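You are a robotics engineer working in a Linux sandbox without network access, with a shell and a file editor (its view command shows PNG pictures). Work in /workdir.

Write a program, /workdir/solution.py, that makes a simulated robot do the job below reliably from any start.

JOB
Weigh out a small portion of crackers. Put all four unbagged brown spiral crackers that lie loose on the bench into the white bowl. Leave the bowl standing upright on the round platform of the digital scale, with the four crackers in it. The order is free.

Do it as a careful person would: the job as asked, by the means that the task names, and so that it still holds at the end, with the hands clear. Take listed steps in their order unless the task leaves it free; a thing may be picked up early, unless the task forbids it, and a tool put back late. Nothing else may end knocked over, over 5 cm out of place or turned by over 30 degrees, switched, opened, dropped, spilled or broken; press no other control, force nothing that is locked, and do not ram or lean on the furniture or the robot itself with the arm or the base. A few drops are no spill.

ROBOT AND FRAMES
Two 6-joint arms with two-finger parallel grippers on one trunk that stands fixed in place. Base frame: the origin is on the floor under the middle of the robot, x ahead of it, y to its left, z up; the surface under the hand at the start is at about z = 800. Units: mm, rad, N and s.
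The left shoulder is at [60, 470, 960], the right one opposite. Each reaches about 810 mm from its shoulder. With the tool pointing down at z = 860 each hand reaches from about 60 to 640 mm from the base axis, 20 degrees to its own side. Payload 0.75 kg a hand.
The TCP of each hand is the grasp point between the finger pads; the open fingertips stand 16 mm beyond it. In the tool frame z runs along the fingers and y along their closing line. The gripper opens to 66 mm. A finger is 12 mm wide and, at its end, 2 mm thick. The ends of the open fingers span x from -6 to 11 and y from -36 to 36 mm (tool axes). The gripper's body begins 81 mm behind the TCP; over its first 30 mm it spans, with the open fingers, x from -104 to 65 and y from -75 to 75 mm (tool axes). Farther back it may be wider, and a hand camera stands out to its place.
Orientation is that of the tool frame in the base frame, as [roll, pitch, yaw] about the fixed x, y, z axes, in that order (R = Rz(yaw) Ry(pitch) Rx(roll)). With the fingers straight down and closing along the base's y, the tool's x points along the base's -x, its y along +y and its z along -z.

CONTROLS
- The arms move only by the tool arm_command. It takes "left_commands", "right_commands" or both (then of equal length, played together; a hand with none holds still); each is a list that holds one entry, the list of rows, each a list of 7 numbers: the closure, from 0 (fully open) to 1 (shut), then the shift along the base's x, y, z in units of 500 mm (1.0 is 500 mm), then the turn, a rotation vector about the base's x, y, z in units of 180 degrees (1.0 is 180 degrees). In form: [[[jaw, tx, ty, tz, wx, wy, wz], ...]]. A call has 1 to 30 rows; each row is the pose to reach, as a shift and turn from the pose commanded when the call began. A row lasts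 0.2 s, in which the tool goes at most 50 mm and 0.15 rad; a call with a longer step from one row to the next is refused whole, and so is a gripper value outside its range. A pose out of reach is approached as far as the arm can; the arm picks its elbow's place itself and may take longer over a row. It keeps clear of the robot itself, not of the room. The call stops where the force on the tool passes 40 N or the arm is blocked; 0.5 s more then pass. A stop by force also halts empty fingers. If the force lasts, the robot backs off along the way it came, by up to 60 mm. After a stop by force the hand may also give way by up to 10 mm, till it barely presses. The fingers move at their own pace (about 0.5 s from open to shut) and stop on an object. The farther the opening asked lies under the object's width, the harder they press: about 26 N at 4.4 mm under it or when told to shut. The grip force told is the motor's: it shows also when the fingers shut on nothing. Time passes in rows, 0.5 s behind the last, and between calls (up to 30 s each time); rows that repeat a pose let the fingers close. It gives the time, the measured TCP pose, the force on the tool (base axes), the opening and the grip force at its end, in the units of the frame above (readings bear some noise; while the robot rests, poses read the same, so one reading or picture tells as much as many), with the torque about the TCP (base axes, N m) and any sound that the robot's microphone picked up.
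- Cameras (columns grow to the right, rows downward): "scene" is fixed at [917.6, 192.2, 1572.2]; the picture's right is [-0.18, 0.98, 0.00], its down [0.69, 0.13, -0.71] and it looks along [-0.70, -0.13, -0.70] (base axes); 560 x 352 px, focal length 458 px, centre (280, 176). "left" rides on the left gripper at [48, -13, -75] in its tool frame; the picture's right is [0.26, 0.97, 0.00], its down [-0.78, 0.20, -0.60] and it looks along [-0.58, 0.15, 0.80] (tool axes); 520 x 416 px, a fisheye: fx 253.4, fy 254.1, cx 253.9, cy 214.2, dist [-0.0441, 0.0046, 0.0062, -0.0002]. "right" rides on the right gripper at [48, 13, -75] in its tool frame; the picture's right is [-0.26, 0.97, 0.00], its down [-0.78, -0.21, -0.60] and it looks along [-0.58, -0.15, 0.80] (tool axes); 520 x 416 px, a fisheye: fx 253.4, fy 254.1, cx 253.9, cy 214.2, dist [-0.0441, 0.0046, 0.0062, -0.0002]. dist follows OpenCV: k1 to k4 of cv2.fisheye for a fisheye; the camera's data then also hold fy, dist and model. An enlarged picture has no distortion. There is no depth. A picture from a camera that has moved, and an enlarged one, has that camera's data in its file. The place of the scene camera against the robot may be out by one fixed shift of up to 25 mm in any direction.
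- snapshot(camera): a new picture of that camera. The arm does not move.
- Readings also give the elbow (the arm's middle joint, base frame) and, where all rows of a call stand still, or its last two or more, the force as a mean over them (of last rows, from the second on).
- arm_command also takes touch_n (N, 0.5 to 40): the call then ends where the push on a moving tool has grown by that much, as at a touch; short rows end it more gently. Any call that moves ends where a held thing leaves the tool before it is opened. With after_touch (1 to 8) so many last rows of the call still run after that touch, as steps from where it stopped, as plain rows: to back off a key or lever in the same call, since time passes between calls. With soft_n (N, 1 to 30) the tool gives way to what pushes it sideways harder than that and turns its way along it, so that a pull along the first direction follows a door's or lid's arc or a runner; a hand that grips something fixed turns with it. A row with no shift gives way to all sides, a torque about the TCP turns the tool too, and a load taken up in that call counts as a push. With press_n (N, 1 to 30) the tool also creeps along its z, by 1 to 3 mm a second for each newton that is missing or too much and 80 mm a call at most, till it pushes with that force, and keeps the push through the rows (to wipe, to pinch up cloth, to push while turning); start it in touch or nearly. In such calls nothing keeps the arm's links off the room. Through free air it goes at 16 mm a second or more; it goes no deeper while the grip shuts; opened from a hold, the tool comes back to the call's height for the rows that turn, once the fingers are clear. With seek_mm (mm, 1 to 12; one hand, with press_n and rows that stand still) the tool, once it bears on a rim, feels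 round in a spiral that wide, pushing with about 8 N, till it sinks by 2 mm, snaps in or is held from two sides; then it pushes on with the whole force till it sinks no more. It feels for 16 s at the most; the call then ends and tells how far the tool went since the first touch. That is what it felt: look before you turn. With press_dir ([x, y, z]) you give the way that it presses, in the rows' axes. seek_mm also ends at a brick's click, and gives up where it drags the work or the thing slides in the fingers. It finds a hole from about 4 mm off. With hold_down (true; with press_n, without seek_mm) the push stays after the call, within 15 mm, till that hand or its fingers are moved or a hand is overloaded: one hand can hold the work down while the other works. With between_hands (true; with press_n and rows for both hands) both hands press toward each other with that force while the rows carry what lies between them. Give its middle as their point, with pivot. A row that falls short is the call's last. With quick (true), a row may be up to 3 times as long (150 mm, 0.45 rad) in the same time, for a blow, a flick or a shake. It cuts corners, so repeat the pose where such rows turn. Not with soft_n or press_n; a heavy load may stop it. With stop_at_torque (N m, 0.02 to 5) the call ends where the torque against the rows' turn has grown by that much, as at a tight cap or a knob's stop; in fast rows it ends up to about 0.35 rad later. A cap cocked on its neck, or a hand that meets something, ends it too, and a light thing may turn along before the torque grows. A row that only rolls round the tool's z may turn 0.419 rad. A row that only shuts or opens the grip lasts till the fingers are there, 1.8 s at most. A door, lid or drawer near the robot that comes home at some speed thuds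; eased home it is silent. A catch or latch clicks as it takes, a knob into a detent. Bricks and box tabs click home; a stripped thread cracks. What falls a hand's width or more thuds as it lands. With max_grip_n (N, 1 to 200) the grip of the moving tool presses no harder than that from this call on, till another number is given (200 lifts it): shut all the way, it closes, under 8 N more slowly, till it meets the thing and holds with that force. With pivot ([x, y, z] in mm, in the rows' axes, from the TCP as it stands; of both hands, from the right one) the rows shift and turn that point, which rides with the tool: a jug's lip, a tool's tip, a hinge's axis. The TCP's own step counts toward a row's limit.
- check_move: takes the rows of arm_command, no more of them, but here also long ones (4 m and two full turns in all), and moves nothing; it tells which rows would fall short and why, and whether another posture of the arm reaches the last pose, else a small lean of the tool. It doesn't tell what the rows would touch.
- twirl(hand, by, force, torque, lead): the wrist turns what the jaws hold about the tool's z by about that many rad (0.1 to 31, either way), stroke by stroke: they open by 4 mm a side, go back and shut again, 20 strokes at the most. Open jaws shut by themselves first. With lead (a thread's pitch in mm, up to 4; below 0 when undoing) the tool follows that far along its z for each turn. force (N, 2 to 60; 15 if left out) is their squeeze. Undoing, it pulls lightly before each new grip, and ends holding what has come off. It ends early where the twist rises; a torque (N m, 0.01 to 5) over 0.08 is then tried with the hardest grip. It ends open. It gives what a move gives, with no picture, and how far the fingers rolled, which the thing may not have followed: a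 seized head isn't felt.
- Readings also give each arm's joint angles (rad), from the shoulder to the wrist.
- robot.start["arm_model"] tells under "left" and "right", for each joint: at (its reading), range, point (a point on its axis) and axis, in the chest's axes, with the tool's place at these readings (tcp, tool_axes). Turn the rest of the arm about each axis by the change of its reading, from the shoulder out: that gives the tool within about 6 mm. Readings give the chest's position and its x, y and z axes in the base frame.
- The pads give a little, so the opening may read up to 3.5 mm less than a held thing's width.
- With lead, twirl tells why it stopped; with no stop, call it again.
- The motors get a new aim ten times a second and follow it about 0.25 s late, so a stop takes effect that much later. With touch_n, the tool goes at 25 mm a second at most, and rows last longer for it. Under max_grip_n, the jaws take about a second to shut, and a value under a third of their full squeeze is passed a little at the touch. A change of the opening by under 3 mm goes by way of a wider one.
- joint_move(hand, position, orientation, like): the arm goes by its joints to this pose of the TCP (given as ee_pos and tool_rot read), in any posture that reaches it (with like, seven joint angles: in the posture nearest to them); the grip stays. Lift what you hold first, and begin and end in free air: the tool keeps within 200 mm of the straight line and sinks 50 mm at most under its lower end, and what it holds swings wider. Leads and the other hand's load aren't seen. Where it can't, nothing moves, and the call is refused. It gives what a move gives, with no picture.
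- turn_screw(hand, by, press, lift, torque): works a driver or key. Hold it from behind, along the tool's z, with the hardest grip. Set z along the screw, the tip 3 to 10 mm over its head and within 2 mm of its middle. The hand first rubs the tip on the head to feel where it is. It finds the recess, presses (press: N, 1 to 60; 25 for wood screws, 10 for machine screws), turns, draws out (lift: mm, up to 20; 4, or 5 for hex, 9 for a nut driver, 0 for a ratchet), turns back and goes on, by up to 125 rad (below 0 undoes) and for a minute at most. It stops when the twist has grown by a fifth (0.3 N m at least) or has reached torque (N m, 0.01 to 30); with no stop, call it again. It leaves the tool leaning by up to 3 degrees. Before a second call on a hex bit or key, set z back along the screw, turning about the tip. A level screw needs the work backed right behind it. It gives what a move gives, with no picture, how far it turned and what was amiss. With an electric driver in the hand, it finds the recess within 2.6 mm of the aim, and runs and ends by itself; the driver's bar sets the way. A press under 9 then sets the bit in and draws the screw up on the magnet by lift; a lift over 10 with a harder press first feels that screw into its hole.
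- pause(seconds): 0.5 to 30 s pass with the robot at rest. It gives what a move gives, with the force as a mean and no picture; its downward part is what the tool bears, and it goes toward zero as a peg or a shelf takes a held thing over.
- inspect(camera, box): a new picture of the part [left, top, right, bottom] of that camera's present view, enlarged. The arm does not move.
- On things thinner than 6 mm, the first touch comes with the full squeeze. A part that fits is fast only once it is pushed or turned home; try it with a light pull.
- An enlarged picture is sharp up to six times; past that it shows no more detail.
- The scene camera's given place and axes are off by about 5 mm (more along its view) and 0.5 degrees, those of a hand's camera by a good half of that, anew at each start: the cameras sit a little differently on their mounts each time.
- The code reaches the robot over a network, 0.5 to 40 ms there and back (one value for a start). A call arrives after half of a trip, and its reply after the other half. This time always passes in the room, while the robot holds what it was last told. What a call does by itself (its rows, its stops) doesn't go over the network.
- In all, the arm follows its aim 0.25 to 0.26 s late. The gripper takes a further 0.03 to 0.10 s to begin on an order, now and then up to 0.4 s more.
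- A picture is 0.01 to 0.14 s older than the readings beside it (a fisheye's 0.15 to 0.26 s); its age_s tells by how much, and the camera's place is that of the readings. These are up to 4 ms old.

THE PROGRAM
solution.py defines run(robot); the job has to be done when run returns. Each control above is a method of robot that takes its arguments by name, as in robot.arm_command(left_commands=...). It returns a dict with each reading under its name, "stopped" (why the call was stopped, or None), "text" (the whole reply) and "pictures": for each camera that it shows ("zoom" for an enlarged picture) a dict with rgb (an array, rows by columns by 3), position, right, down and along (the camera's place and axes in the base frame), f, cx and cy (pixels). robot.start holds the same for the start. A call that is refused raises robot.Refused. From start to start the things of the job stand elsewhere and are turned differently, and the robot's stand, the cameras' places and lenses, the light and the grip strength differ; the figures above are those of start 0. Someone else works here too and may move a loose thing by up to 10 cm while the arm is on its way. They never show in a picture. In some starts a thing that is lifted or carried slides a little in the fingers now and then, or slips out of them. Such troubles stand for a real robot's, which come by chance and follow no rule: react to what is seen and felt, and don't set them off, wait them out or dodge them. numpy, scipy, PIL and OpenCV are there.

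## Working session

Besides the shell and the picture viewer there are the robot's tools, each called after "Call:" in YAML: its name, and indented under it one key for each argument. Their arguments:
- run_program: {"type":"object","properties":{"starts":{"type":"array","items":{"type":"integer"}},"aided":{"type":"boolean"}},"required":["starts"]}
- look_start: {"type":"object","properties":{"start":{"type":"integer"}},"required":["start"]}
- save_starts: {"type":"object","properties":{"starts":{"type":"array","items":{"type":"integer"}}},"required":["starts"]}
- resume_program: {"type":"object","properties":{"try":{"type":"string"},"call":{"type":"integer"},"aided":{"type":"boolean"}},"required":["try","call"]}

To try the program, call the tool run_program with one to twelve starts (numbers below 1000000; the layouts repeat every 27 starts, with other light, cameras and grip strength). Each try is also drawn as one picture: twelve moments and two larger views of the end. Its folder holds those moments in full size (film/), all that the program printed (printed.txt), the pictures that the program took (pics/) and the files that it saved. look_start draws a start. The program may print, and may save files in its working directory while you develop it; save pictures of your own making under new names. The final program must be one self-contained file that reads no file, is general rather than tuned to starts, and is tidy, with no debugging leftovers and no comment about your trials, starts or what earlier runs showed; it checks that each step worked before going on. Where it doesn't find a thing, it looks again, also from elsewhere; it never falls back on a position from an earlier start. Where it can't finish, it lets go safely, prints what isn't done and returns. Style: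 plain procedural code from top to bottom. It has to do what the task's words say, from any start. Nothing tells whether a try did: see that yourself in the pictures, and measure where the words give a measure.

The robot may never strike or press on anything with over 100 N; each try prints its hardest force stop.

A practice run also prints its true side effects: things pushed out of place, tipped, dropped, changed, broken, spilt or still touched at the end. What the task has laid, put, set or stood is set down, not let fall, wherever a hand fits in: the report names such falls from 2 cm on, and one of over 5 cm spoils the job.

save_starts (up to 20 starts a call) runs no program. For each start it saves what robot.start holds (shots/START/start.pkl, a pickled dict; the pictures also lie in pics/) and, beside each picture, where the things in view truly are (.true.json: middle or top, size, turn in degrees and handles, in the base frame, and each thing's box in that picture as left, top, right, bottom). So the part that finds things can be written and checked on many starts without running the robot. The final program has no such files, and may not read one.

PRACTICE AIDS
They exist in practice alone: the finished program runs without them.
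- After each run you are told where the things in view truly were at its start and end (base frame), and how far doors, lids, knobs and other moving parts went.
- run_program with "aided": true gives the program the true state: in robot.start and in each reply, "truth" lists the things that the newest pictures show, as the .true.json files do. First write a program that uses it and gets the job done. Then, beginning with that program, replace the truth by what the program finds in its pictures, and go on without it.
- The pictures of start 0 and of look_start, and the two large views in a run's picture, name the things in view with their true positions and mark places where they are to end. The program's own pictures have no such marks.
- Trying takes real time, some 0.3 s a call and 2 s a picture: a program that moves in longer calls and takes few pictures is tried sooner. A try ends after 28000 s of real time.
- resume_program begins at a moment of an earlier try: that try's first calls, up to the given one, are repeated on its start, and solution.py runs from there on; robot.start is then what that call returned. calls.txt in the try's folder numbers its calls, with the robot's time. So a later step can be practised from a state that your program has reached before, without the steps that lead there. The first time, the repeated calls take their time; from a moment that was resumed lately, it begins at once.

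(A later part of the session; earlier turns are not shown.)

```bash
cd /workdir/dev; cat build.sh; wc -l p*.py; cat p1_head.py p2_vision.py
```

```text
cd /workdir/dev; cat p1_head.py p2_vision.py p3_pose.py p4_motion.py p5_job.py > core.py
if [ "$1" = final ]; then cp core.py ../solution.py; else cat core.py $2 p9_dev.py > ../solution.py; fi
python3 -m py_compile ../solution.py
   33 p1_head.py
  165 p2_vision.py
  198 p3_pose.py
  165 p4_motion.py
  315 p5_job.py
   51 p9_dev.py
   40 pnp.py
  967 total
"""Puts the four loose spiral crackers into the white bowl and stands the bowl on the scale.

Lengths are in mm and angles in rad, in the base frame. A pose is [x, y, z, lean_x, lean_y, yaw]:
the tool points down, is turned by yaw about the vertical and is then leant by that rotation vector.
The dict w holds the robot, its latest readings and all that has been seen.
"""
import cv2
import numpy as np
from scipy import ndimage, signal, sparse
from scipy.spatial.transform import Rotation

# The things.
BENCH = 800.0
CRACKERS = 4
CRACKER_HEIGHT = 5.0
BOWL_RADIUS, BOWL_HEIGHT, BOWL_FLOOR = 67.5, 57.0, 6.0
BOWL_WALL = ([3, 12, 25, 40, 57], [42, 52, 60, 65, 68])  # heights, outer radii
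PINCH_HEIGHT, WALL_SLOPE, RIM_GAP = 35.0, 0.2, 30.0  # how the fingers take the bowl's wall
PLATFORM_RADIUS, PLATFORM_TOP, SCALE_TOP = 58.5, BENCH + 36, BENCH + 29
SCALE_KEYS = np.array([[100.0, 19.0], [100.0, 42.0]])  # red, blue; from the platform's middle
JAR_RADIUS, LID_RADIUS, LID_LEVEL = 88.0, 130.0, BENCH + 172

# The robot.
SIDE = {"left": 1, "right": -1}
OTHER = {"left": "right", "right": "left"}
SHOULDER = {hand: np.array([60.0, 470.0 * side, 960.0]) for hand, side in SIDE.items()}
LINK, WRIST, REACH = 303.0, 200.0, 588.0
TIP, OPEN = 16.0, 66.0
DOWN = Rotation.from_euler("xyz", [np.pi, 0, np.pi])
HIGH = BENCH + 265  # at this height the fingers pass over everything
WORK_AREA = ((120, -780), (720, 780))


# ---------------------------------------------------------------- pictures

def camera_axes(pic):
    return np.column_stack([pic["right"], pic["down"], pic["along"]])


def fisheye_gain(pic, angle):
    return 1 + sum(k * angle ** (2 * i + 2) for i, k in enumerate(pic["dist"]))


def project(pic, points):
    """Pixel indices (column, row) of points."""
    q = (np.asarray(points, float) - pic["position"]) @ camera_axes(pic)
    if pic.get("model") == "fisheye":
        off = np.hypot(q[..., 0], q[..., 1]) + 1e-9
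        angle = np.minimum(np.arctan2(off, q[..., 2]), 2.0)
        gain = angle * fisheye_gain(pic, angle) / off
    else:
        gain = 1 / np.maximum(q[..., 2], 1.0)
    focal = np.array([pic["f"], pic.get("fy", pic["f"])])
    return q[..., :2] * gain[..., None] * focal + [pic["cx"] - 0.5, pic["cy"] - 0.5]


def fisheye_rays(pic, pixels):
    xy = (pixels - [pic["cx"] - 0.5, pic["cy"] - 0.5]) / [pic["f"], pic["fy"]]
    off = np.linalg.norm(xy, axis=1) + 1e-9
    angle = off
    for _ in range(6):
        angle = off / fisheye_gain(pic, angle)
    return np.column_stack([xy * (np.sin(angle) / off)[:, None], np.cos(angle)]) @ camera_axes(pic).T


def at_level(eye, points, z):
    """Where the lines of sight from eye through points meet the level z."""
    ray = points - eye
    return eye + ray * ((z - eye[..., 2:]) / ray[..., 2:])


def disc(radius):
    return cv2.getStructuringElement(cv2.MORPH_ELLIPSE, (2 * int(radius) + 1,) * 2)


def top_view(pic, z, step, area=WORK_AREA):
    """The picture laid on the level z: its colours, where it shows anything, and each cell's place."""
    x, y = (np.arange(low, high, step) for low, high in zip(*area))
    places = np.stack(np.broadcast_arrays(x[:, None], y[None, :], float(z)), -1)
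    pixels = project(pic, places).astype(np.float32)
    clear = pic.get("clear", np.ones(pic["rgb"].shape[:2], np.uint8))
    seen = cv2.remap(clear, pixels, None, cv2.INTER_NEAREST) > 0
    eye = pic["position"]
    seen &= np.hypot(x[:, None] - eye[0], y[None, :] - eye[1]) < 3 * (eye[2] - z)
    colours = cv2.remap(pic["rgb"].astype(np.float32), pixels, None, cv2.INTER_LINEAR,
                        borderMode=cv2.BORDER_REPLICATE)
    return colours / bench_white(pic), seen, places


def bench_white(pic):
    """The colour of the pale surfaces that fill the brighter part of a picture."""
    colours = pic["rgb"][::4, ::4].reshape(-1, 3).astype(np.float32)
    light = colours.min(1)
    return np.maximum(np.median(colours[light >= np.percentile(light, 75)], axis=0), 1)


def find_crackers(pic):
    """Dark, cracker-sized patches with tan stripes on a pale ground, as if they lay on the bench."""
    colours, seen, places = top_view(pic, BENCH + CRACKER_HEIGHT / 2, 1.0)
    colours = cv2.GaussianBlur(colours, (0, 0), 0.6)
    grey = colours[..., 1:].mean(2)
    plain = cv2.morphologyEx(grey, cv2.MORPH_OPEN, disc(3))
    shade = cv2.morphologyEx(plain, cv2.MORPH_CLOSE, disc(4))
    found = []
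    for level in (0.45, 0.35, 0.55, 0.26):
        dark = ndimage.binary_fill_holes((shade < level) & seen)
        count, labels, stats, _ = cv2.connectedComponentsWithStats(dark.astype(np.uint8))
        for label in range(1, count):
            left, top, width, height, area = stats[label]
            if not 700 < area < 4800 or min(left, top) < 8:
                continue
            box = np.s_[top - 8:top + height + 8, left - 8:left + width + 8]
            patch = labels[box] == label
            core = ndimage.distance_transform_edt(patch) > 4
            beyond = ndimage.distance_transform_edt(~patch)
            if core.sum() < 0.45 * area or not seen[box][beyond < 2].all():
                continue
            red, green, blue = colours[box][core].mean(0)
            brown = red > 1.15 * blue and max(0.6 * red, 0.95 * blue) < green < 0.96 * red
            one_hue = np.std(np.diff(colours[box][core], axis=1), axis=0).max() < 0.07
            striped = (grey[box] - plain[box])[core].mean() > 0.012
            ground = np.percentile(colours[box][(beyond > 3) & (beyond < 8)].min(1), 40)
            if not (brown and one_hue and striped) or np.median(plain[box][core]) > 0.55 * ground:
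                continue
            for points in split_patch(places[box][patch]):
                middle = points.mean(0)
                if all(np.linalg.norm(middle - other["middle"]) > 22 for other in found):
                    found.append({"middle": middle, "points": points, "whole": 1300 < area < 2350})
    return found


def split_patch(points):
    """One cracker's points, or those of two that touch; none if the shape fits neither."""
    offsets = points[:, :2] - points[:, :2].mean(0)
    spread, axes = np.linalg.eigh(np.cov(offsets.T))
    width, length = 4 * np.sqrt(spread)
    if not 22 < width < 66 or length > 135:
        return []
    if length < 74 and len(points) < 2800:
        return [points]
    side = offsets @ axes[:, 1] > 0
    return [points[side], points[~side]]


def find_ring(pic, radius, z, near=None, within=0.0, avoid=None):
    """The best level circle with a white inside: the share of it that shows as an edge, and its middle."""
    step = 2.0
    area = WORK_AREA if near is None else (near[:2] - within - radius - 8, near[:2] + within + radius + 8)
    colours, seen, places = top_view(pic, z, step, area)
    smooth = np.log(cv2.GaussianBlur(colours, (0, 0), 0.6) + 0.05)
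    light = smooth.mean(2)
    tint = 3 * cv2.GaussianBlur(smooth[..., 1] - smooth[..., 2], (0, 0), 0.8)
    slopes = [gx + 1j * gy for gx, gy in (np.gradient(light), np.gradient(tint))]
    edges = seen * sum(g * g for g in slopes) / (sum(abs(g) ** 2 for g in slopes) + 0.012 ** 2)
    red, green, blue = np.moveaxis(colours, 2, 0)
    white = seen & (blue > 0.45) & (colours.min(2) > 0.72 * colours.max(2)) & (red > 0.96 * blue)
    span = np.arange(-int(radius / step) - 3, int(radius / step) + 4) * step
    offset = span[:, None] + 1j * span[None, :]
    ring = np.exp(-0.5 * ((abs(offset) - radius) / 1.3) ** 2)
    band = (abs(offset) < radius - 3) & (abs(offset) > radius - 14)
    score = sum(signal.fftconvolve(abs(edges) * np.exp(1j * k * np.angle(edges)),
                                   ring * np.exp(-2j * k * np.angle(offset)), "same").real
                for k in (1, 3)) / (2 * ring.sum())
    score /= np.maximum(signal.fftconvolve(seen, ring / ring.sum(), "same"), 0.7)
    score[signal.fftconvolve(white - 0.7 * seen, band, "same") <= 0] = 0
    if near is not None:
        score[np.linalg.norm(places[..., :2] - near[:2], axis=2) > within] = 0
    if avoid is not None:
        score[np.linalg.norm(places[..., :2] - avoid[:2], axis=2) < 90] = 0
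    row, column = np.unravel_index(score.argmax(), score.shape)
    peak = np.s_[max(row - 1, 0):row + 2, max(column - 1, 0):column + 2]
    weights = np.maximum(score[peak] - 0.7 * score.max(), 1e-9)
    return score.max(), np.average(places[peak].reshape(-1, 3), axis=0, weights=weights.ravel())


def find_red_key(pic, platform):
    """How red the reddest key-sized spot round the platform is, and the way to the scale's panel."""
    colours, seen, places = top_view(pic, SCALE_TOP, 2.0, (platform[:2] - 130, platform[:2] + 130))
    offset = places[..., :2] - platform[:2]
    around = abs(np.linalg.norm(offset, axis=2) - np.linalg.norm(SCALE_KEYS[0])) < 9
    red = cv2.blur((colours[..., 0] - colours[..., 1]) * seen, (7, 7)) * around
    x, y = offset[np.unravel_index(red.argmax(), red.shape)]
    return red.max(), np.arctan2(y, x) - np.arctan2(SCALE_KEYS[0, 1], SCALE_KEYS[0, 0])


def find_jar(pics):
    """The middle of the wide yellow lid on the tall jar, by the votes of all pictures, or None."""
    step, votes = 5.0, 0
    for pic in pics:
        colours, seen, places = top_view(pic, LID_LEVEL, step)
        red, green, blue = np.moveaxis(colours, 2, 0)
        yellow = (blue < 0.6 * green) & (red > 0.8 * green) & (green > 0.75 * red)
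        votes = votes + (seen & (colours.max(2) > 0.35)) * np.where(yellow, 1.0, -1.0)
    lid = disc(LID_RADIUS / step)
    score = signal.fftconvolve(votes, lid / lid.sum(), "same")
    return places[score > 0.97 * score.max()].mean(0) if score.max() > 0.15 else None
```

```bash
cd /workdir/dev; cat p3_pose.py p4_motion.py
```

```text
# ---------------------------------------------------------------- poses

def wrap(angle):
    return (angle + np.pi) % (2 * np.pi) - np.pi


def direction(angle):
    return np.stack([np.cos(angle), np.sin(angle), np.zeros_like(angle)], -1)


def apart(a, b):
    """Distance as seen from above."""
    return np.linalg.norm(a[..., :2] - b[..., :2], axis=-1)


def bearing(hand, point):
    return np.arctan2(point[..., 1] - SHOULDER[hand][1], point[..., 0] - SHOULDER[hand][0])


def rotation(pose):
    return (Rotation.from_rotvec(pose[..., 3:] * [1, 1, 0])
            * Rotation.from_rotvec(pose[..., 3:] * [0, 0, 1]) * DOWN)


def as_pose(hand, position, turn):
    axis = np.cross([0, 0, -1], turn.apply([0, 0, 1]))
    sine = np.clip(np.linalg.norm(axis), 1e-9, 1)
    lean = axis * np.arcsin(sine) / sine
    yaw = (Rotation.from_rotvec(-lean) * turn * DOWN.inv()).as_rotvec()[2]
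    ahead = bearing(hand, position)
    return np.r_[position, lean[:2], ahead + wrap(yaw - ahead)]


def shifted(pose, shift):
    pose = pose.copy()
    pose[..., :3] += shift
    return pose


def backed(pose, distance):
    """The pose drawn back along the fingers."""
    return shifted(pose, rotation(pose).apply([0, 0, -distance]))


def tip_poses(points, yaws, leans, towards):
    """Poses with the fingertips at the points, the fingers leaning so far towards these bearings."""
    poses = np.zeros((len(yaws), 6))
    poses[:, :3] = points
    poses[:, 3:] = np.column_stack([leans * np.sin(towards), -leans * np.cos(towards), yaws])
    return backed(poses, TIP)


def combinations(*values):
    return [grid.ravel() for grid in np.meshgrid(*values)]


# ---------------------------------------------------------------- where the hands truly are
# The readings are off by some degrees and millimetres. Each hand picture has an unknown error (turn
# about the TCP, shift); the errors are fitted so that the pictures agree with each other and with the
# bench, under the belief that similar postures have similar errors.

def read_pose(w, hand):
    turn = Rotation.from_euler("xyz", w["read"][hand + "_tool_rot"])
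    return as_pose(hand, np.array(w["read"][hand + "_ee_pos"], float), turn)


def posture(w, hand):
    """The joint angles, and how errors of the joints, of the whole hand and of its camera move the view."""
    model, angles = w["robot"].start["arm_model"][hand], np.array(w["read"][hand + "_joint angles"])
    turn, origin, points, axes = np.eye(3), np.array(w["read"]["chest position"], float), [], []
    for axis, point, change in zip(np.array(model["axis"]), np.array(model["point"]), angles - model["at"]):
        if axis.any():
            points.append(origin + turn @ point)
            axes.append(turn @ axis)
            joint = Rotation.from_rotvec(axis * change).as_matrix()
            origin, turn = origin + turn @ (point - joint @ point), turn @ joint
    pose = read_pose(w, hand)
    joints = np.hstack([axes, np.cross(axes, pose[:3] - points)]).T
    effects = np.hstack([joints, np.eye(6), np.kron(np.eye(2), rotation(pose).as_matrix())])
    return {"side": SIDE[hand], "angles": angles, "effects": effects, "tcp": pose[:3], "order": w["looks"]}


def error_covariance(first, second, with_mount=True):
    def pair(key):
        return np.array([p[key] for p in first])[:, None] - np.array([p[key] for p in second])[None]

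    def variances(joints, turn, shift, mount_turn=0.0, mount_shift=0.0):
        rest = np.repeat([np.radians(turn), shift, np.radians(mount_turn), mount_shift], 3)
        return np.r_[np.radians(joints), rest] ** 2

    unlike = (pair("angles") ** 2).sum(2, keepdims=True)
    fixed = variances([1.5, 0.7, 1.0, 3.0, 2.5, 1.5], 0.8, 1.5, 0.3 * with_mount, 2.0 * with_mount)
    slow = variances([0.2, 0.2, 0.2, 0.6, 0.6, 0.4], 0.7, 1.0) * np.exp(-unlike / 2)
    play = variances([0.1, 0.07, 0.07, 0.3, 0.2, 0.2], 0.3, 0.5) * np.exp(-unlike / 0.2)
    total = (fixed + slow + play * 0.7 ** abs(pair("order"))[..., None]) * (pair("side") == 0)[..., None]
    blocks = np.einsum("aik,abk,bjk->aibj", [p["effects"] for p in first], total,
                       [p["effects"] for p in second], optimize=True)
    return blocks.reshape(6 * len(first), 6 * len(second))


def pose_error(w, hand, with_mount):
    if not w["views"]:
        return np.zeros(6)
    return error_covariance([posture(w, hand)], w["views"], with_mount) @ w["weights"]


def true_pose(w, hand):
    pose, error = read_pose(w, hand), pose_error(w, hand, False)
    return as_pose(hand, pose[:3] + error[3:], Rotation.from_rotvec(error[:3]) * rotation(pose))


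def corrected(pic, error):
    """The picture with its camera moved from where it was read by this error."""
    read, turn = pic["as_read"], Rotation.from_rotvec(error[:3]).as_matrix()
    return dict(pic, position=pic["tcp"] + error[3:] + turn @ (read["position"] - pic["tcp"]),
                **{name: turn @ read[name] for name in ("right", "down", "along")})


def add_view(w, hand, pic):
    """Links a picture to earlier ones by shared features and by the crackers on the bench."""
    mask = cv2.erode(pic["clear"], disc(4))
    keys, codes = cv2.SIFT_create(600, contrastThreshold=0.02).detectAndCompute(
        cv2.cvtColor(pic["rgb"], cv2.COLOR_RGB2GRAY), mask)
    if len(keys) < 10:
        return
    error = pose_error(w, hand, True)
    guess = corrected(pic, error)
    marks = [c["middle"] for c in loose_crackers(w, guess) if c["whole"] and c["middle"][2] < BENCH + 5]
    to_read = camera_axes(pic) @ camera_axes(guess).T
    view = dict(posture(w, hand), eye=pic["position"], along=pic["along"], codes=codes,
                rays=fisheye_rays(pic, np.array([key.pt for key in keys]) - 0.25),
                marks=[(mark, to_read @ (mark - guess["position"])) for mark in marks])
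    views, new = w["views"], len(w["views"])
    unlike = [np.linalg.norm(v["eye"] - view["eye"]) + 150 * np.linalg.norm(v["along"] - view["along"])
              for v in views]
    for old in np.argsort(unlike)[:8]:
        if np.linalg.norm(views[old]["eye"] - view["eye"]) > 20:
            for best, next_best in cv2.BFMatcher().knnMatch(views[old]["codes"], codes, k=2):
                if best.distance < 0.7 * next_best.distance:
                    w["features"].append([old, new, *views[old]["rays"][best.queryIdx], *view["rays"][best.trainIdx]])
        w["marks"] += [[old, new, *old_ray, *ray] for old_mark, old_ray in views[old]["marks"]
                       for mark, ray in view["marks"] if apart(old_mark, mark) < 30]
    pic["view"] = new
    w["errors"] = np.vstack([w["errors"], error])
    views.append(view)
    fit_errors(w)


def feature_misfit(eyes, rays):
    """By how many pixels two lines of sight miss each other."""
    normals = [np.cross(eyes[1] - eyes[0], ray) for ray in rays]
    size = np.sqrt(sum((n ** 2).sum(1, keepdims=True) for n in normals)) + 1e-9
    return 250 * (normals[0] * rays[1]).sum(1, keepdims=True) / size


def mark_misfit(eyes, rays):
    """How far apart two lines of sight to one cracker meet the bench, against what is to be expected."""
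    hits = [at_level(eye, eye + ray, BENCH + CRACKER_HEIGHT / 2) for eye, ray in zip(eyes, rays)]
    slant = sum(np.linalg.norm(ray, axis=1, keepdims=True) / abs(ray[:, 2:]) for ray in rays)
    return (hits[0] - hits[1])[:, :2] / (0.7 * slant)


def fit_errors(w):
    views, errors = w["views"], w["errors"]
    tcps, eyes = (np.array([view[key] for view in views]) for key in ("tcp", "eye"))
    unit = np.array([0.004] * 3 + [1.0] * 3)
    belief = np.linalg.inv(error_covariance(views, views) + np.diag(np.tile((0.15 * unit) ** 2, len(views))))
    prior = belief.copy()
    for first in np.unique([view["side"] for view in views], return_index=True)[1]:
        prior[6 * first + 3:6 * first + 6, 6 * first + 3:6 * first + 6] += np.eye(3) / 4.5 ** 2

    def misfits(misfit, links, nudge):
        ends = [links[:, k].astype(int) for k in (0, 1)]
        moved = [errors + nudge[:6], errors + nudge[6:]]
        turns = [Rotation.from_rotvec(error[:, :3]) for error in moved]
        return misfit([(tcps + moved[k][:, 3:] + turns[k].apply(eyes - tcps))[ends[k]] for k in (0, 1)],
                      [np.einsum("nij,nj->ni", turns[k].as_matrix()[ends[k]], links[:, 2 + 3 * k:5 + 3 * k])
                       for k in (0, 1)])

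    kinds = [(misfit, np.array(w[key])) for misfit, key in ((feature_misfit, "features"), (mark_misfit, "marks"))
             if w[key]]
    for tolerance in (10, 5, 2.5, 1.5, 1.2, 1.2):
        matrix, vector = prior.copy(), prior @ errors.ravel()
        for misfit, links in kinds:
            miss = misfits(misfit, links, np.zeros(12))
            slopes = np.stack([(misfits(misfit, links, nudge) - miss) / nudge.sum()
                               for nudge in np.diag(np.tile(0.01 * unit, 2))], -1)
            trust = 1.2 / tolerance / (1 + (miss ** 2).sum(1, keepdims=True) / (2 * tolerance ** 2))
            columns = (6 * links[:, :2, None].astype(int) + np.arange(6)).reshape(-1, 1, 12)
            system = sparse.csr_matrix(((slopes * trust[..., None]).ravel(),
                                        np.broadcast_to(columns, slopes.shape).ravel(),
                                        12 * np.arange(miss.size + 1)), shape=(miss.size, errors.size))
            matrix += (system.T @ system).toarray()
            vector += system.T @ (miss * trust).ravel()
        errors -= np.linalg.solve(matrix, vector).reshape(-1, 6)
    w["weights"] = belief @ errors.ravel()


# ---------------------------------------------------------------- room and reach

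def finger_points(gap, side):
    """Points on the edges of one finger, in the tool frame."""
    return np.array([[x, side * (gap / 2 + out), z] for z in np.linspace(TIP, -81, 13)
                     for grown in [min((TIP - z) / 58, 1)]
                     for x in (-6 - 11 * grown, 0, 7 + 19 * grown) for out in (0, 3 + 22 * grown)])


def wrist_and_elbow(hand, poses):
    wrist = backed(poses, WRIST)[:, :3]
    span = wrist - SHOULDER[hand]
    length = np.linalg.norm(span, axis=1)
    rise = np.arcsin(span[:, 2] / length) + np.arccos(np.minimum(length / (2 * LINK), 1))
    upper = direction(bearing(hand, wrist)) * np.cos(rise)[:, None] + np.outer(np.sin(rise), [0, 0, 1])
    return wrist, SHOULDER[hand] + LINK * upper


def reachable(hand, poses):
    wrist, elbow = wrist_and_elbow(hand, poses)
    straight = ((wrist - elbow) * (poses[:, :3] - wrist)).sum(1) / (LINK * WRIST)
    return ((np.linalg.norm(wrist - SHOULDER[hand], axis=1) < REACH) & (apart(wrist, SHOULDER[hand]) > 165)
            & (straight < 0.9) & (abs(poses[:, 5] - bearing(hand, wrist)) < 2.3))


def raised(hand, pose, z):
    """The pose lifted to z, and drawn in as far as the arm's length asks."""
    pose = shifted(pose, [0, 0, max(z - pose[2], 0)])
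    wrist = backed(pose, WRIST)[:3]
    limit = np.sqrt(REACH ** 2 - (wrist[2] - SHOULDER[hand][2]) ** 2)
    return shifted(pose, -direction(bearing(hand, wrist)) * max(apart(wrist, SHOULDER[hand]) - limit, 0))


def outside(*excesses):
    """Signed distance to a shape, from how far a point lies beyond each of its bounds."""
    excess = np.stack(np.broadcast_arrays(*excesses))
    return np.linalg.norm(np.maximum(excess, 0), axis=0) + np.minimum(excess.max(0), 0)


def on_scale(w, points):
    """Points in the scale's own axes: from the platform's middle towards the panel, and across."""
    return (points - w["platform"]) @ direction(w["panel"] + np.array([0, np.pi / 2])).T


def beside_scale(w, points):
    local = on_scale(w, points)
    return outside(abs(local[..., 0] - 30) - 85, abs(local[..., 1]) - 52) - 10


def room(w, hand, poses, gap, bowl="solid", crackers=()):
    """For each pose, the least distance from hand and forearm to the things, less a margin for each."""
    body = ([[x, y, -93, 16] for x in (-17, 17) for y in np.linspace(-62, 62, 7)]
            + [[-77, 0, -112, 36], [48, -13 * SIDE[hand], -82, 17]] + [[0, 0, z, 42] for z in (-135, -165, -200)])
    fingers = np.vstack([finger_points(gap, side) for side in (1, -1)])
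    local = np.vstack([fingers, np.array(body)[:, :3]])
    wrist, elbow = wrist_and_elbow(hand, poses)
    forearm = wrist[:, None] + np.linspace(0.15, 1, 6)[:, None] * (elbow - wrist)[:, None]
    points = np.einsum("nij,kj->nki", rotation(poses).as_matrix(), local) + poses[:, None, :3]
    points = np.concatenate([points, forearm], 1)
    radii = np.r_[np.zeros(len(fingers)), np.array(body)[:, 3], np.full(6, 40)]
    z = points[..., 2]
    gaps = [np.full(z.shape, 200.0)]
    if w["jar"] is not None:
        out = apart(points, w["jar"])
        gaps += [outside(out - LID_RADIUS, abs(z - LID_LEVEL - 5) - 20) - 18,
                 outside(out - JAR_RADIUS, z - LID_LEVEL) - 8]
    if w["platform"] is not None:
        gaps += [outside(beside_scale(w, points) - 2, z - SCALE_TOP),
                 outside(apart(points, w["platform"]) - PLATFORM_RADIUS - 2, z - PLATFORM_TOP)]
        gaps += [outside(apart(on_scale(w, points), key) - 16, z - SCALE_TOP - 12) for key in SCALE_KEYS]
    if w["bowl"] is not None and bowl != "held":
        out = apart(points, w["bowl"]) - np.interp(z - w["bowl"][2], *BOWL_WALL)
        gaps.append(outside(out if bowl == "solid" else abs(out + 1.5) - 1.5, z - w["bowl"][2] - BOWL_HEIGHT) - 4)
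    gaps += [outside(apart(points, middle) - 27, z - middle[2] - 15) for middle in crackers]
    return (np.min(gaps, axis=0) - radii).min(1)


def pose_costs(w, hand, poses, backs, gap, **things):
    """How cramped each pose and the way to it along the fingers is; infinite where it can't be done."""
    usable = np.all([reachable(hand, backed(poses, back)) for back in backs], axis=0)
    costs = np.full(len(poses), np.inf)
    if usable.any():
        least = np.min([room(w, hand, backed(poses[usable], back), gap, **things) for back in backs], axis=0)
        costs[usable] = np.where(least > -3, (np.maximum(12 - least, 0) / 4) ** 2, np.inf)
    return costs + 0.3 * (poses[:, 5] - bearing(hand, poses)) ** 2


# ---------------------------------------------------------------- moving

def send(w, hand, poses, **options):
    """Plays poses as rows. Raises RuntimeError if the call is stopped."""
    start = w["aim"][hand]
    rows = np.column_stack([np.full(len(poses), 1 - w["gap"][hand] / OPEN), (poses[:, :3] - start[:3]) / 500,
                            (rotation(poses) * rotation(start).inv()).as_rotvec() / np.pi])
    w["read"] = w["robot"].arm_command(**{hand + "_commands": [rows.tolist()]}, **options)
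    if w["read"]["stopped"]:
        w["aim"][hand] = read_pose(w, hand)
        raise RuntimeError(w["read"]["stopped"])
    w["aim"][hand] = poses[-1]


def drive(w, hand, change, stride):
    """Changes the commanded pose, easing in and out, by about stride mm a row."""
    count = int(np.ceil(max(np.linalg.norm(change[:3]) / stride,
                            (np.linalg.norm(change[3:5]) + abs(change[5])) / 0.1, 1)))
    share = np.arange(1, count + 1) / count
    share = np.r_[share - 0.4 * np.sin(2 * np.pi * share) / (2 * np.pi), 1]
    poses = w["aim"][hand] + np.outer(share, change)
    for first in range(0, len(poses), 20):
        send(w, hand, poses[first:first + 20])


def move(w, hand, goal, stride=32.0):
    """Goes to a pose, to within the joints' lag."""
    drive(w, hand, goal + read_pose(w, hand) - true_pose(w, hand) - w["aim"][hand], stride)


def home_in(w, hand, goal, stride=12.0):
    """Goes by what is still missing, which takes the lag out once the joints keep their direction."""
    drive(w, hand, goal - true_pose(w, hand), stride)


def travel(w, hand, goal, stride=32.0):
    """Goes to a pose by the lowest route that has room."""
    here = true_pose(w, hand)
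    routes = [[goal]]
    for z in np.linspace(max(here[2], goal[2]), max(here[2], goal[2], HIGH), 4):
        up, over = raised(hand, here, z), raised(hand, goal, z)
        middle = (up[:3] + over[:3]) / 2
        turning = [raised(hand, np.r_[middle, end[3:]], z) for end in (up, over)]
        routes += [[up, over, goal], [up, *turning, over, goal]]
    gap = w["read"][hand + "_finger_gap"]
    enough = min(room(w, hand, np.array([here, goal]), gap).min() - 1, 15)
    least = [room(w, hand, np.vstack([np.linspace(a, b, 20) for a, b in zip([here] + route, route)]), gap).min()
             for route in routes]
    for pose in routes[np.argmax(np.minimum(least, enough))]:
        if not np.allclose(pose, here, rtol=0, atol=[3, 3, 3, 0.02, 0.02, 0.02]):
            move(w, hand, pose, stride)
            here = pose


def set_gap(w, hand, gap, **options):
    w["gap"][hand] = min(gap, OPEN)
    send(w, hand, np.tile(w["aim"][hand], (3, 1)), **options)
    return w["read"][hand + "_finger_gap"]


def touch_down(w, hand, lowest):
    """Sinks in small steps till the hand stops following; says whether it did so above the lowest TCP height."""
    step, lags, forces = 1.5, [], []
    for _ in range(45):
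        send(w, hand, np.tile(shifted(w["aim"][hand], [0, 0, -step]), (3, 1)))
        lags.append(read_pose(w, hand)[2] - w["aim"][hand][2])
        forces.append(w["read"].get(hand + "_mean force", w["read"][hand + "_wrist_force"])[2])
        if lags[-1] - min(lags[-4:]) > 1.2 and forces[-1] - min(forces[-4:]) > 4:
            return True
        if true_pose(w, hand)[2] < lowest:
            break
    return False


def park(w, hand):
    travel(w, hand, np.array([250, 420 * SIDE[hand], HIGH + 15, 0, 0, -0.2 * SIDE[hand]]))
```

```bash
cd /workdir/dev; cat p5_job.py p9_dev.py
```

```text
# ---------------------------------------------------------------- looking

def clear_of_fingers(w, hand, pic):
    """The part of a hand picture that shows the room."""
    clear = np.zeros(pic["rgb"].shape[:2], np.uint8)
    cv2.circle(clear, (int(pic["cx"]), int(pic["cy"])), int(pic["f"]), 1, -1)
    pose = read_pose(w, hand)
    rail = np.array([[x, y, -81] for x in (-30, 25) for y in np.linspace(-75, 75, 9)])
    for part in [finger_points(w["read"][hand + "_finger_gap"], side) for side in (1, -1)] + [rail]:
        outline = project(pic, pose[:3] + rotation(pose).apply(part))
        cv2.fillConvexPoly(clear, cv2.convexHull(outline.astype(np.int32)), 0)
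    return cv2.erode(clear, disc(3))


def loose_crackers(w, pic):
    """The crackers in a picture that aren't in the bowl, each at the height of what it lies on."""
    eye, loose = pic["position"], []
    for cracker in find_crackers(pic):
        middle, ground = cracker["middle"], BENCH
        if w["bowl"] is not None:
            if apart(at_level(eye, middle, w["bowl"][2] + BOWL_HEIGHT), w["bowl"]) < BOWL_RADIUS:
                continue
        if w["platform"] is not None:
            if apart(at_level(eye, middle, PLATFORM_TOP), w["platform"]) < PLATFORM_RADIUS:
                ground = PLATFORM_TOP
            elif beside_scale(w, at_level(eye, middle, SCALE_TOP)) < 0:
                ground = SCALE_TOP
        points = at_level(eye, cracker["points"], ground + CRACKER_HEIGHT / 2)
        loose.append(dict(cracker, points=points, middle=points.mean(0)))
    return loose


def locate_bowl(w, pic, within=135.0):
    """Updates the middle of the bowl's foot, on the bench or on the platform; says whether it was seen."""
    score, rim = find_ring(pic, BOWL_RADIUS, BENCH + BOWL_HEIGHT, w["bowl"], within)
    if w["platform"] is not None:
        score, rim = max((score, rim), find_ring(pic, BOWL_RADIUS, PLATFORM_TOP + BOWL_HEIGHT, w["platform"], 60),
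                         key=lambda found: found[0])
    if score > 0.45:
        w["bowl"] = rim - [0, 0, BOWL_HEIGHT]
    return score > 0.45


def locate_scale(w, pic):
    """Updates the middle of the platform and the way to the panel; says whether they were seen."""
    bowl = None if w["bowl"] is None else at_level(pic["position"], w["bowl"] + [0, 0, 40], PLATFORM_TOP)
    score, platform = find_ring(pic, PLATFORM_RADIUS, PLATFORM_TOP, w["platform"], 135.0, bowl)
    red, panel = find_red_key(pic, platform)
    if score > 0.5 and red > 0.12:
        w["platform"], w["panel"] = platform, panel
    return score > 0.5 and red > 0.12


def look(w, hand):
    """A new hand picture with the camera's true place."""
    pic = w["robot"].snapshot(camera=hand)["pictures"][hand]
    pic = dict(pic, as_read=pic, tcp=read_pose(w, hand)[:3], clear=clear_of_fingers(w, hand, pic))
    if w["gap"][hand] > 0:
        w["looks"] += 1
        add_view(w, hand, pic)
    return corrected(pic, pose_error(w, hand, True))


def note_things(w, pic):
    """Brings the places of the bowl, the scale and the loose crackers up to date from a view from above."""
    locate_bowl(w, pic)
    locate_scale(w, pic)
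    crackers = loose_crackers(w, pic)
    fresh = [cracker["middle"] for cracker in crackers]
    w["loose"] = fresh + [old for old in w["loose"] if all(apart(old, new) > 45 for new in fresh)
                          and not shows_bare(w, pic, old)]
    return crackers


def shows_bare(w, pic, place):
    """Whether the picture shows that no cracker lies at this place."""
    colours, seen, _ = top_view(pic, place[2], 3.0, (place[:2] - 24, place[:2] + 24))
    hidden = w["bowl"] is not None and apart(
        at_level(pic["position"], place, w["bowl"][2] + BOWL_HEIGHT), w["bowl"]) < BOWL_RADIUS + 20
    return seen.all() and not hidden and np.mean(colours[..., 1] < 0.45) < 0.1


def look_at(w, hand, point, distance):
    """Points the fingers at a place from that far and takes a picture."""
    ahead = bearing(hand, point)
    yaws, leans, towards = combinations(ahead + np.arange(-1.5, 1.6, 0.5), np.arange(0, 0.95, 0.1),
                                        ahead + np.arange(-3, 4) * np.pi / 3)
    poses = backed(tip_poses(point, yaws, leans, towards), distance)
    costs = pose_costs(w, hand, poses, [0], OPEN + 20) + 8 * leans ** 2
    if not np.isfinite(costs.min()):
        raise RuntimeError(f"the {hand} hand can't get a view of {np.round(point)}")
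    travel(w, hand, poses[costs.argmin()])
    return look(w, hand)


def survey(w, wide):
    """Looks over the bench with the scene camera, then with each hand from several high places."""
    pics = [w["robot"].snapshot(camera="scene")["pictures"]["scene"]]
    w["loose"] = []
    if wide and not locate_bowl(w, pics[0]):
        w["bowl"] = None
    note_things(w, pics[0])
    stations = [(260, 170, 0.0), (400, 190, -0.5), (390, 370, 0.0)]
    if wide:
        stations += [(330, 590, 0.5), (480, 400, -1.2), (330, 100, -1.8), (200, 60, -0.6)]
    for hand in ("left", "right"):
        if true_pose(w, hand)[2] < HIGH - 5:
            move(w, hand, raised(hand, true_pose(w, hand), HIGH))
        for x, y, yaw in stations:
            travel(w, hand, np.array([x, y * SIDE[hand], HIGH, 0, 0, yaw * SIDE[hand]]))
            pics.append(look(w, hand))
        park(w, hand)
        pics.append(look(w, hand))
    pics = [corrected(pic, w["errors"][pic["view"]]) if "view" in pic else pic for pic in pics]
    for pic in pics[1:]:
        note_things(w, pic)
    w["jar"] = find_jar(pics)


# ---------------------------------------------------------------- the crackers

def plan_grasp(w, hand, cracker):
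    """The cheapest pose across the cracker's narrow side with both fingertips level, and its cost."""
    middle = cracker["middle"]
    yaws, leans = combinations(bearing(hand, middle) + np.arange(-2.2, 2.25, 0.1), np.arange(-0.72, 0.73, 0.08))
    across = (cracker["points"] - middle) @ direction(yaws + np.pi / 2).T
    along = (cracker["points"] - middle) @ direction(yaws).T
    strip = np.where(abs(along) < 10, across, 0)
    widths = np.ptp(across, axis=0)
    points = middle + direction(yaws + np.pi / 2) * ((strip.max(0) + strip.min(0)) / 2)[:, None]
    points += direction(yaws) * np.clip(15 * leans, -4, 4)[:, None]
    points[:, 2] = middle[2] - CRACKER_HEIGHT / 2 + 6 * abs(np.sin(leans))
    poses = tip_poses(points, yaws, leans, yaws)
    others = [other for other in w["loose"] if 35 < apart(other, middle) < 120]
    costs = pose_costs(w, hand, poses, [1, 40, 80], OPEN, crackers=others)
    costs += (widths - widths.min()) / 3 + np.maximum(np.ptp(strip, axis=0) - 52, 0) + 14 * leans ** 2
    for place, yaw in w["missed"]:
        costs += 5 * (apart(place, middle) < 30) * (abs(np.sin(yaws - yaw)) < 0.3)
    return poses[costs.argmin()], costs.min()


def plan_release(w, hand, held_lean, gap):
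    """The cheapest pose that holds a cracker just over those in the bowl, and its cost."""
    ahead = bearing(hand, w["bowl"])
    yaws, leans, aside = combinations(ahead + np.arange(-2.0, 2.1, 0.25), np.arange(-0.64, 0.65, 0.08), [0, 6, 12])
    points = w["bowl"] + direction(yaws) * (aside * np.sign(leans))[:, None]
    points[:, 2] += BOWL_FLOOR + 5 + 4 * w["in_bowl"] + 25 * abs(np.sin(leans - held_lean))
    poses = tip_poses(points, yaws, leans, yaws)
    costs = pose_costs(w, hand, poses, [0, 30, 60, 90], gap + 10, bowl="hollow")
    costs += 12 * (leans - held_lean) ** 2 + 4 * leans ** 2 + aside / 8 + 0.3 * abs(yaws - w["aim"][hand][5])
    return poses[costs.argmin()], costs.min()


def nearest_cracker(crackers, place, within):
    close = [cracker for cracker in crackers if apart(cracker["middle"], place) < within]
    if not close:
        raise RuntimeError("the cracker isn't where it was last seen")
    return min(close, key=lambda cracker: apart(cracker["middle"], place))


def forget_cracker(w, place):
    w["loose"] = [other for other in w["loose"] if apart(other, place) > 20]


def check_cracker_held(w, hand):
    if w["read"][hand + "_finger_gap"] < 15:
        raise RuntimeError("the cracker isn't between the fingers")


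def pick_cracker(w, hand, place):
    """Takes up the cracker near this place; returns the lean at which the hand holds it level."""
    forget_cracker(w, place)
    cracker = nearest_cracker(note_things(w, look_at(w, hand, place, 160)), place, 60)
    grasp, cost = plan_grasp(w, hand, cracker)
    if not np.isfinite(cost):
        w["cramped"].append((cracker["middle"], hand))
        raise RuntimeError(f"the {hand} hand has no room at the cracker")
    travel(w, hand, backed(grasp, 80))
    for back in (55, 25):
        home_in(w, hand, backed(grasp, back))
        seen = nearest_cracker(loose_crackers(w, look(w, hand)), cracker["middle"], 14)
        grasp, cracker = shifted(grasp, seen["middle"] - cracker["middle"]), seen
    w["missed"].append((cracker["middle"], grasp[5]))
    for height in (14, 7):
        home_in(w, hand, shifted(grasp, [0, 0, height]), 5.0)
    if not touch_down(w, hand, grasp[2] - 12):
        raise RuntimeError("the fingers didn't meet the bench")
    w["holding"] = (hand, "cracker", true_pose(w, hand))
    set_gap(w, hand, 0, max_grip_n=14)
    check_cracker_held(w, hand)
    forget_cracker(w, cracker["middle"])
    move(w, hand, raised(hand, backed(grasp, 80), BENCH + BOWL_HEIGHT + TIP + 40), 14.0)
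    check_cracker_held(w, hand)
    w["missed"].pop()
    return grasp[3] * np.sin(grasp[5]) - grasp[4] * np.cos(grasp[5])


def brown_in_bowl(w, pic):
    """The area of cracker that shows on the bowl's floor."""
    colours, seen, places = top_view(pic, w["bowl"][2] + 12, 2.0, (w["bowl"][:2] - 60, w["bowl"][:2] + 60))
    red, _, blue = np.moveaxis(cv2.blur(colours, (5, 5)), 2, 0)
    return 4 * np.sum(seen & (apart(places, w["bowl"]) < 58) & (blue < 0.45) & (red > 1.15 * blue))


def lay_in_bowl(w, hand, held_lean):
    gap = w["read"][hand + "_finger_gap"]
    for _ in range(4):
        planned = w["bowl"]
        release, cost = plan_release(w, hand, held_lean, gap)
        if not np.isfinite(cost):
            raise RuntimeError(f"the {hand} hand can't reach into the bowl")
        travel(w, hand, backed(release, 90), 22.0)
        check_cracker_held(w, hand)
        if locate_bowl(w, look(w, hand), 110):
            if apart(w["bowl"], planned) < 15:
                break
        elif not (locate_bowl(w, w["robot"].snapshot(camera="scene")["pictures"]["scene"])
                  and apart(w["bowl"], planned) > 40):
            locate_bowl(w, look_at(w, hand, planned, 200))
    else:
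        raise RuntimeError("the bowl isn't under the hand")
    release = shifted(release, w["bowl"] - planned)
    for back in (60, 25, 0):
        home_in(w, hand, backed(release, back), 9.0)
    set_gap(w, hand, gap + 10)
    w["holding"] = None
    w["in_bowl"] += 1
    move(w, hand, backed(release, 100), 14.0)
    set_gap(w, hand, OPEN)
    pic = look_at(w, hand, w["bowl"], 180)
    note_things(w, pic)
    if brown_in_bowl(w, pic) < 800:
        w["in_bowl"] = 0
        raise RuntimeError("no cracker shows in the bowl")


# ---------------------------------------------------------------- the bowl

def rim_poses(foot, sides, flips):
    """Poses that pinch the bowl's wall at these bearings from its middle, the fingers along the wall."""
    points = foot + direction(sides) * (np.interp(PINCH_HEIGHT, *BOWL_WALL) - 1) + [0, 0, PINCH_HEIGHT]
    return tip_poses(points, sides + flips, np.full(len(sides), WALL_SLOPE), sides + np.pi)


def plan_carry(w, hand, goal):
    """The cheapest pair of poses that take the bowl by its rim and stand it at the goal, and their cost."""
    first, last, flips = combinations(np.arange(-1.8, 1.9, 0.2), np.arange(-1.8, 1.9, 0.2), [-np.pi / 2, -1.5 * np.pi])
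    sides = bearing(hand, w["bowl"]) + np.pi + first, bearing(hand, goal) + np.pi + last
    takes, leaves = rim_poses(w["bowl"], sides[0], flips), rim_poses(goal, sides[1], flips)
    costs = sum(pose_costs(w, hand, poses, [0, 40, 80], RIM_GAP, bowl="held") for poses in (takes, leaves))
    costs += np.where(reachable(hand, shifted(takes, [0, 0, 60])) & reachable(hand, shifted(leaves, [0, 0, 30])),
                      (sides[0] - sides[1]) ** 2 + first ** 2 + last ** 2, np.inf)
    return takes[costs.argmin()], leaves[costs.argmin()], costs.min()


def carry_bowl(w, hand, goal):
    if not locate_bowl(w, look_at(w, hand, w["bowl"], 190)):
        raise RuntimeError("the bowl isn't where it was last seen")
    planned = w["bowl"]
    take, leave, cost = plan_carry(w, hand, goal)
    if not np.isfinite(cost):
        raise RuntimeError(f"the {hand} hand can't carry the bowl there")
    travel(w, hand, backed(take, 100))
    home_in(w, hand, backed(take, 70))
    if not locate_bowl(w, look(w, hand), 60) or apart(w["bowl"], planned) > 15:
        raise RuntimeError("the bowl isn't under the hand")
    take = shifted(take, w["bowl"] - planned)
    set_gap(w, hand, RIM_GAP)
    for back in (35, 12, 0):
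        home_in(w, hand, backed(take, back), 9.0)
    w["holding"] = (hand, "bowl", true_pose(w, hand))
    set_gap(w, hand, 0, max_grip_n=200)
    level = take[2] - w["bowl"][2] + PLATFORM_TOP + 16
    move(w, hand, raised(hand, take, level), 8.0)
    home_in(w, hand, raised(hand, take, level), 8.0)
    look(w, hand)
    w["robot"].snapshot(camera="scene")
    home_in(w, hand, raised(hand, leave, level), 14.0)
    look(w, hand)
    home_in(w, hand, shifted(leave, [0, 0, 10]), 5.0)
    home_in(w, hand, shifted(leave, [0, 0, 7]), 5.0)
    touch_down(w, hand, leave[2] - 10)
    look(w, hand)
    set_gap(w, hand, RIM_GAP)
    w["holding"] = None
    w["bowl"] = goal
    move(w, hand, backed(leave, 80), 10.0)
    set_gap(w, hand, OPEN)
    locate_bowl(w, look_at(w, hand, w["bowl"], 170))


# ---------------------------------------------------------------- the job

def run(robot):
    w = {"robot": robot, "read": robot.start, "gap": {hand: OPEN for hand in SIDE}, "holding": None,
         "looks": 0, "views": [], "features": [], "marks": [], "errors": np.zeros((0, 6)),
         "bowl": None, "platform": None, "jar": None, "loose": [], "in_bowl": 0, "missed": [], "cramped": []}
    w["aim"] = {hand: read_pose(w, hand) for hand in SIDE}
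    survey(w, False)
    for _ in range(7):
        if not w["loose"]:
            break
        place = min(w["loose"], key=lambda p: p[1])
        hand = "left" if place[1] > 0 else "right"
        try:
            park(w, OTHER[hand])
            lay_in_bowl(w, hand, pick_cracker(w, hand, place))
        except RuntimeError as trouble:
            print("TROUBLE", trouble)
            set_gap(w, hand, OPEN)
            move(w, hand, backed(true_pose(w, hand), 70))
    park(w, "right")
    locate_scale(w, look_at(w, "left", w["platform"], 150))
    carry_bowl(w, "left", w["platform"])
    park(w, "left")


# ======== DEV ========
import pickle, time, traceback
np.set_printoptions(suppress=True, linewidth=220, precision=1)
_LOG = []; _W = {}
def _fmt(p): return f"{np.round(p[:3],1)} {np.round(np.degrees(p[3:]),1)}"
class _Rob:
    def __init__(s, r): s._r = r; s.start = r.start; s.Refused = r.Refused; s.n = 0; _LOG.append(('start', {}, r.start))
    def __getattr__(s, k):
        def f(**a):
            s.n += 1
            r = getattr(s._r, k)(**a); _LOG.append((k, a, r))
            if r.get('truth') and k == 'snapshot':
                t = [(x['name'][:6], [int(v) for v in x['centre']], x['tilt']) for x in r['truth'] if x['name'] in ('spiral cracker', 'weighing bowl')]
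                new = [x for x in t if x not in _W.setdefault('t', [])]
                if new: print('      TRUTH', new); _W['t'] += new
            return r
        return f
def _wrap(name, post):
    g = globals(); f = g.get(name)
    if f is None: return
    def h(*a, **k):
        if post is None: print(f"[{a[0]['robot'].n} t={a[0]['read']['time_s']}] {name}", *[np.round(x, 2) if isinstance(x, (np.ndarray, float)) else x for x in a[1:] if not isinstance(x, dict)])
        r = f(*a, **k)
        if post: post(r, *a, **k)
        return r
    g[name] = h
def _send(r, w, hand, poses, **k):
    R = w['read']; print(f"    .{w['robot'].n} {hand[0]} true {_fmt(true_pose(w,hand))} lag {_fmt(read_pose(w,hand)-w['aim'][hand])} F {np.array(R.get(hand+'_mean force',R[hand+'_wrist_force']))} gap {R[hand+'_finger_gap']} {R[hand+'_finger_force']}", *[l for l in R['text'].split('\n') if 'sound' in l or 'heard' in l])
def _look(r, w, hand):
    e = pose_error(w, hand, True); n = len(w['views']) - 1
    print(f"  [{w['robot'].n}] look {hand} err {np.degrees(e[:3])} {e[3:]} links {sum(f[1]==n for f in w['features'])} {sum(f[1]==n for f in w['marks'])}")
_wrap('send', _send); _wrap('look', _look)
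_wrap('find_ring', lambda r, pic, rad, *a, **k: print(f"      ring {rad} {r[0]:.2f} {r[1]}") if r[0] > .3 and not pic.get('quiet') else 0)
_wrap('note_things', lambda r, w, pic: print('   things bowl', w['bowl'], 'plat', w['platform'], 'loose', *w['loose'], [len(c['points']) for c in r]))
_wrap('find_jar', lambda r, p: print('   jar', r))
_wrap('brown_in_bowl', lambda r, *a: print('   brown', r))
_wrap('nearest_cracker', lambda r, *a: print('   cracker', r['middle'], len(r['points'])))
_wrap('plan_grasp', lambda r, *a: print('   grasp', _fmt(r[0]), round(r[1], 1)))
_wrap('plan_release', lambda r, *a: print('   release', a[1], _fmt(r[0]), round(r[1], 1)))
_wrap('plan_carry', lambda r, *a: print('   carry', a[1], _fmt(r[0]), _fmt(r[1]), round(r[2], 1)))
_wrap('find_tilted_bowl', lambda r, *a, **k: print('   tilted', *[np.round(x, 2).tolist() for x in r]))
for _n in ('survey', 'pick_cracker', 'lay_in_bowl', 'carry_bowl', 'touch_down', 'let_go', 'recover'): _wrap(_n, None)
_run = run
def run(robot):
    t = time.process_time()
    try: _run(_Rob(robot))
    except Exception: traceback.print_exc(file=__import__('sys').stdout); print('CRASH')
    finally: pickle.dump(_LOG, open('log.pkl', 'wb'))
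    print('cpu', round(time.process_time() - t)); print(' ' * 3000)
```

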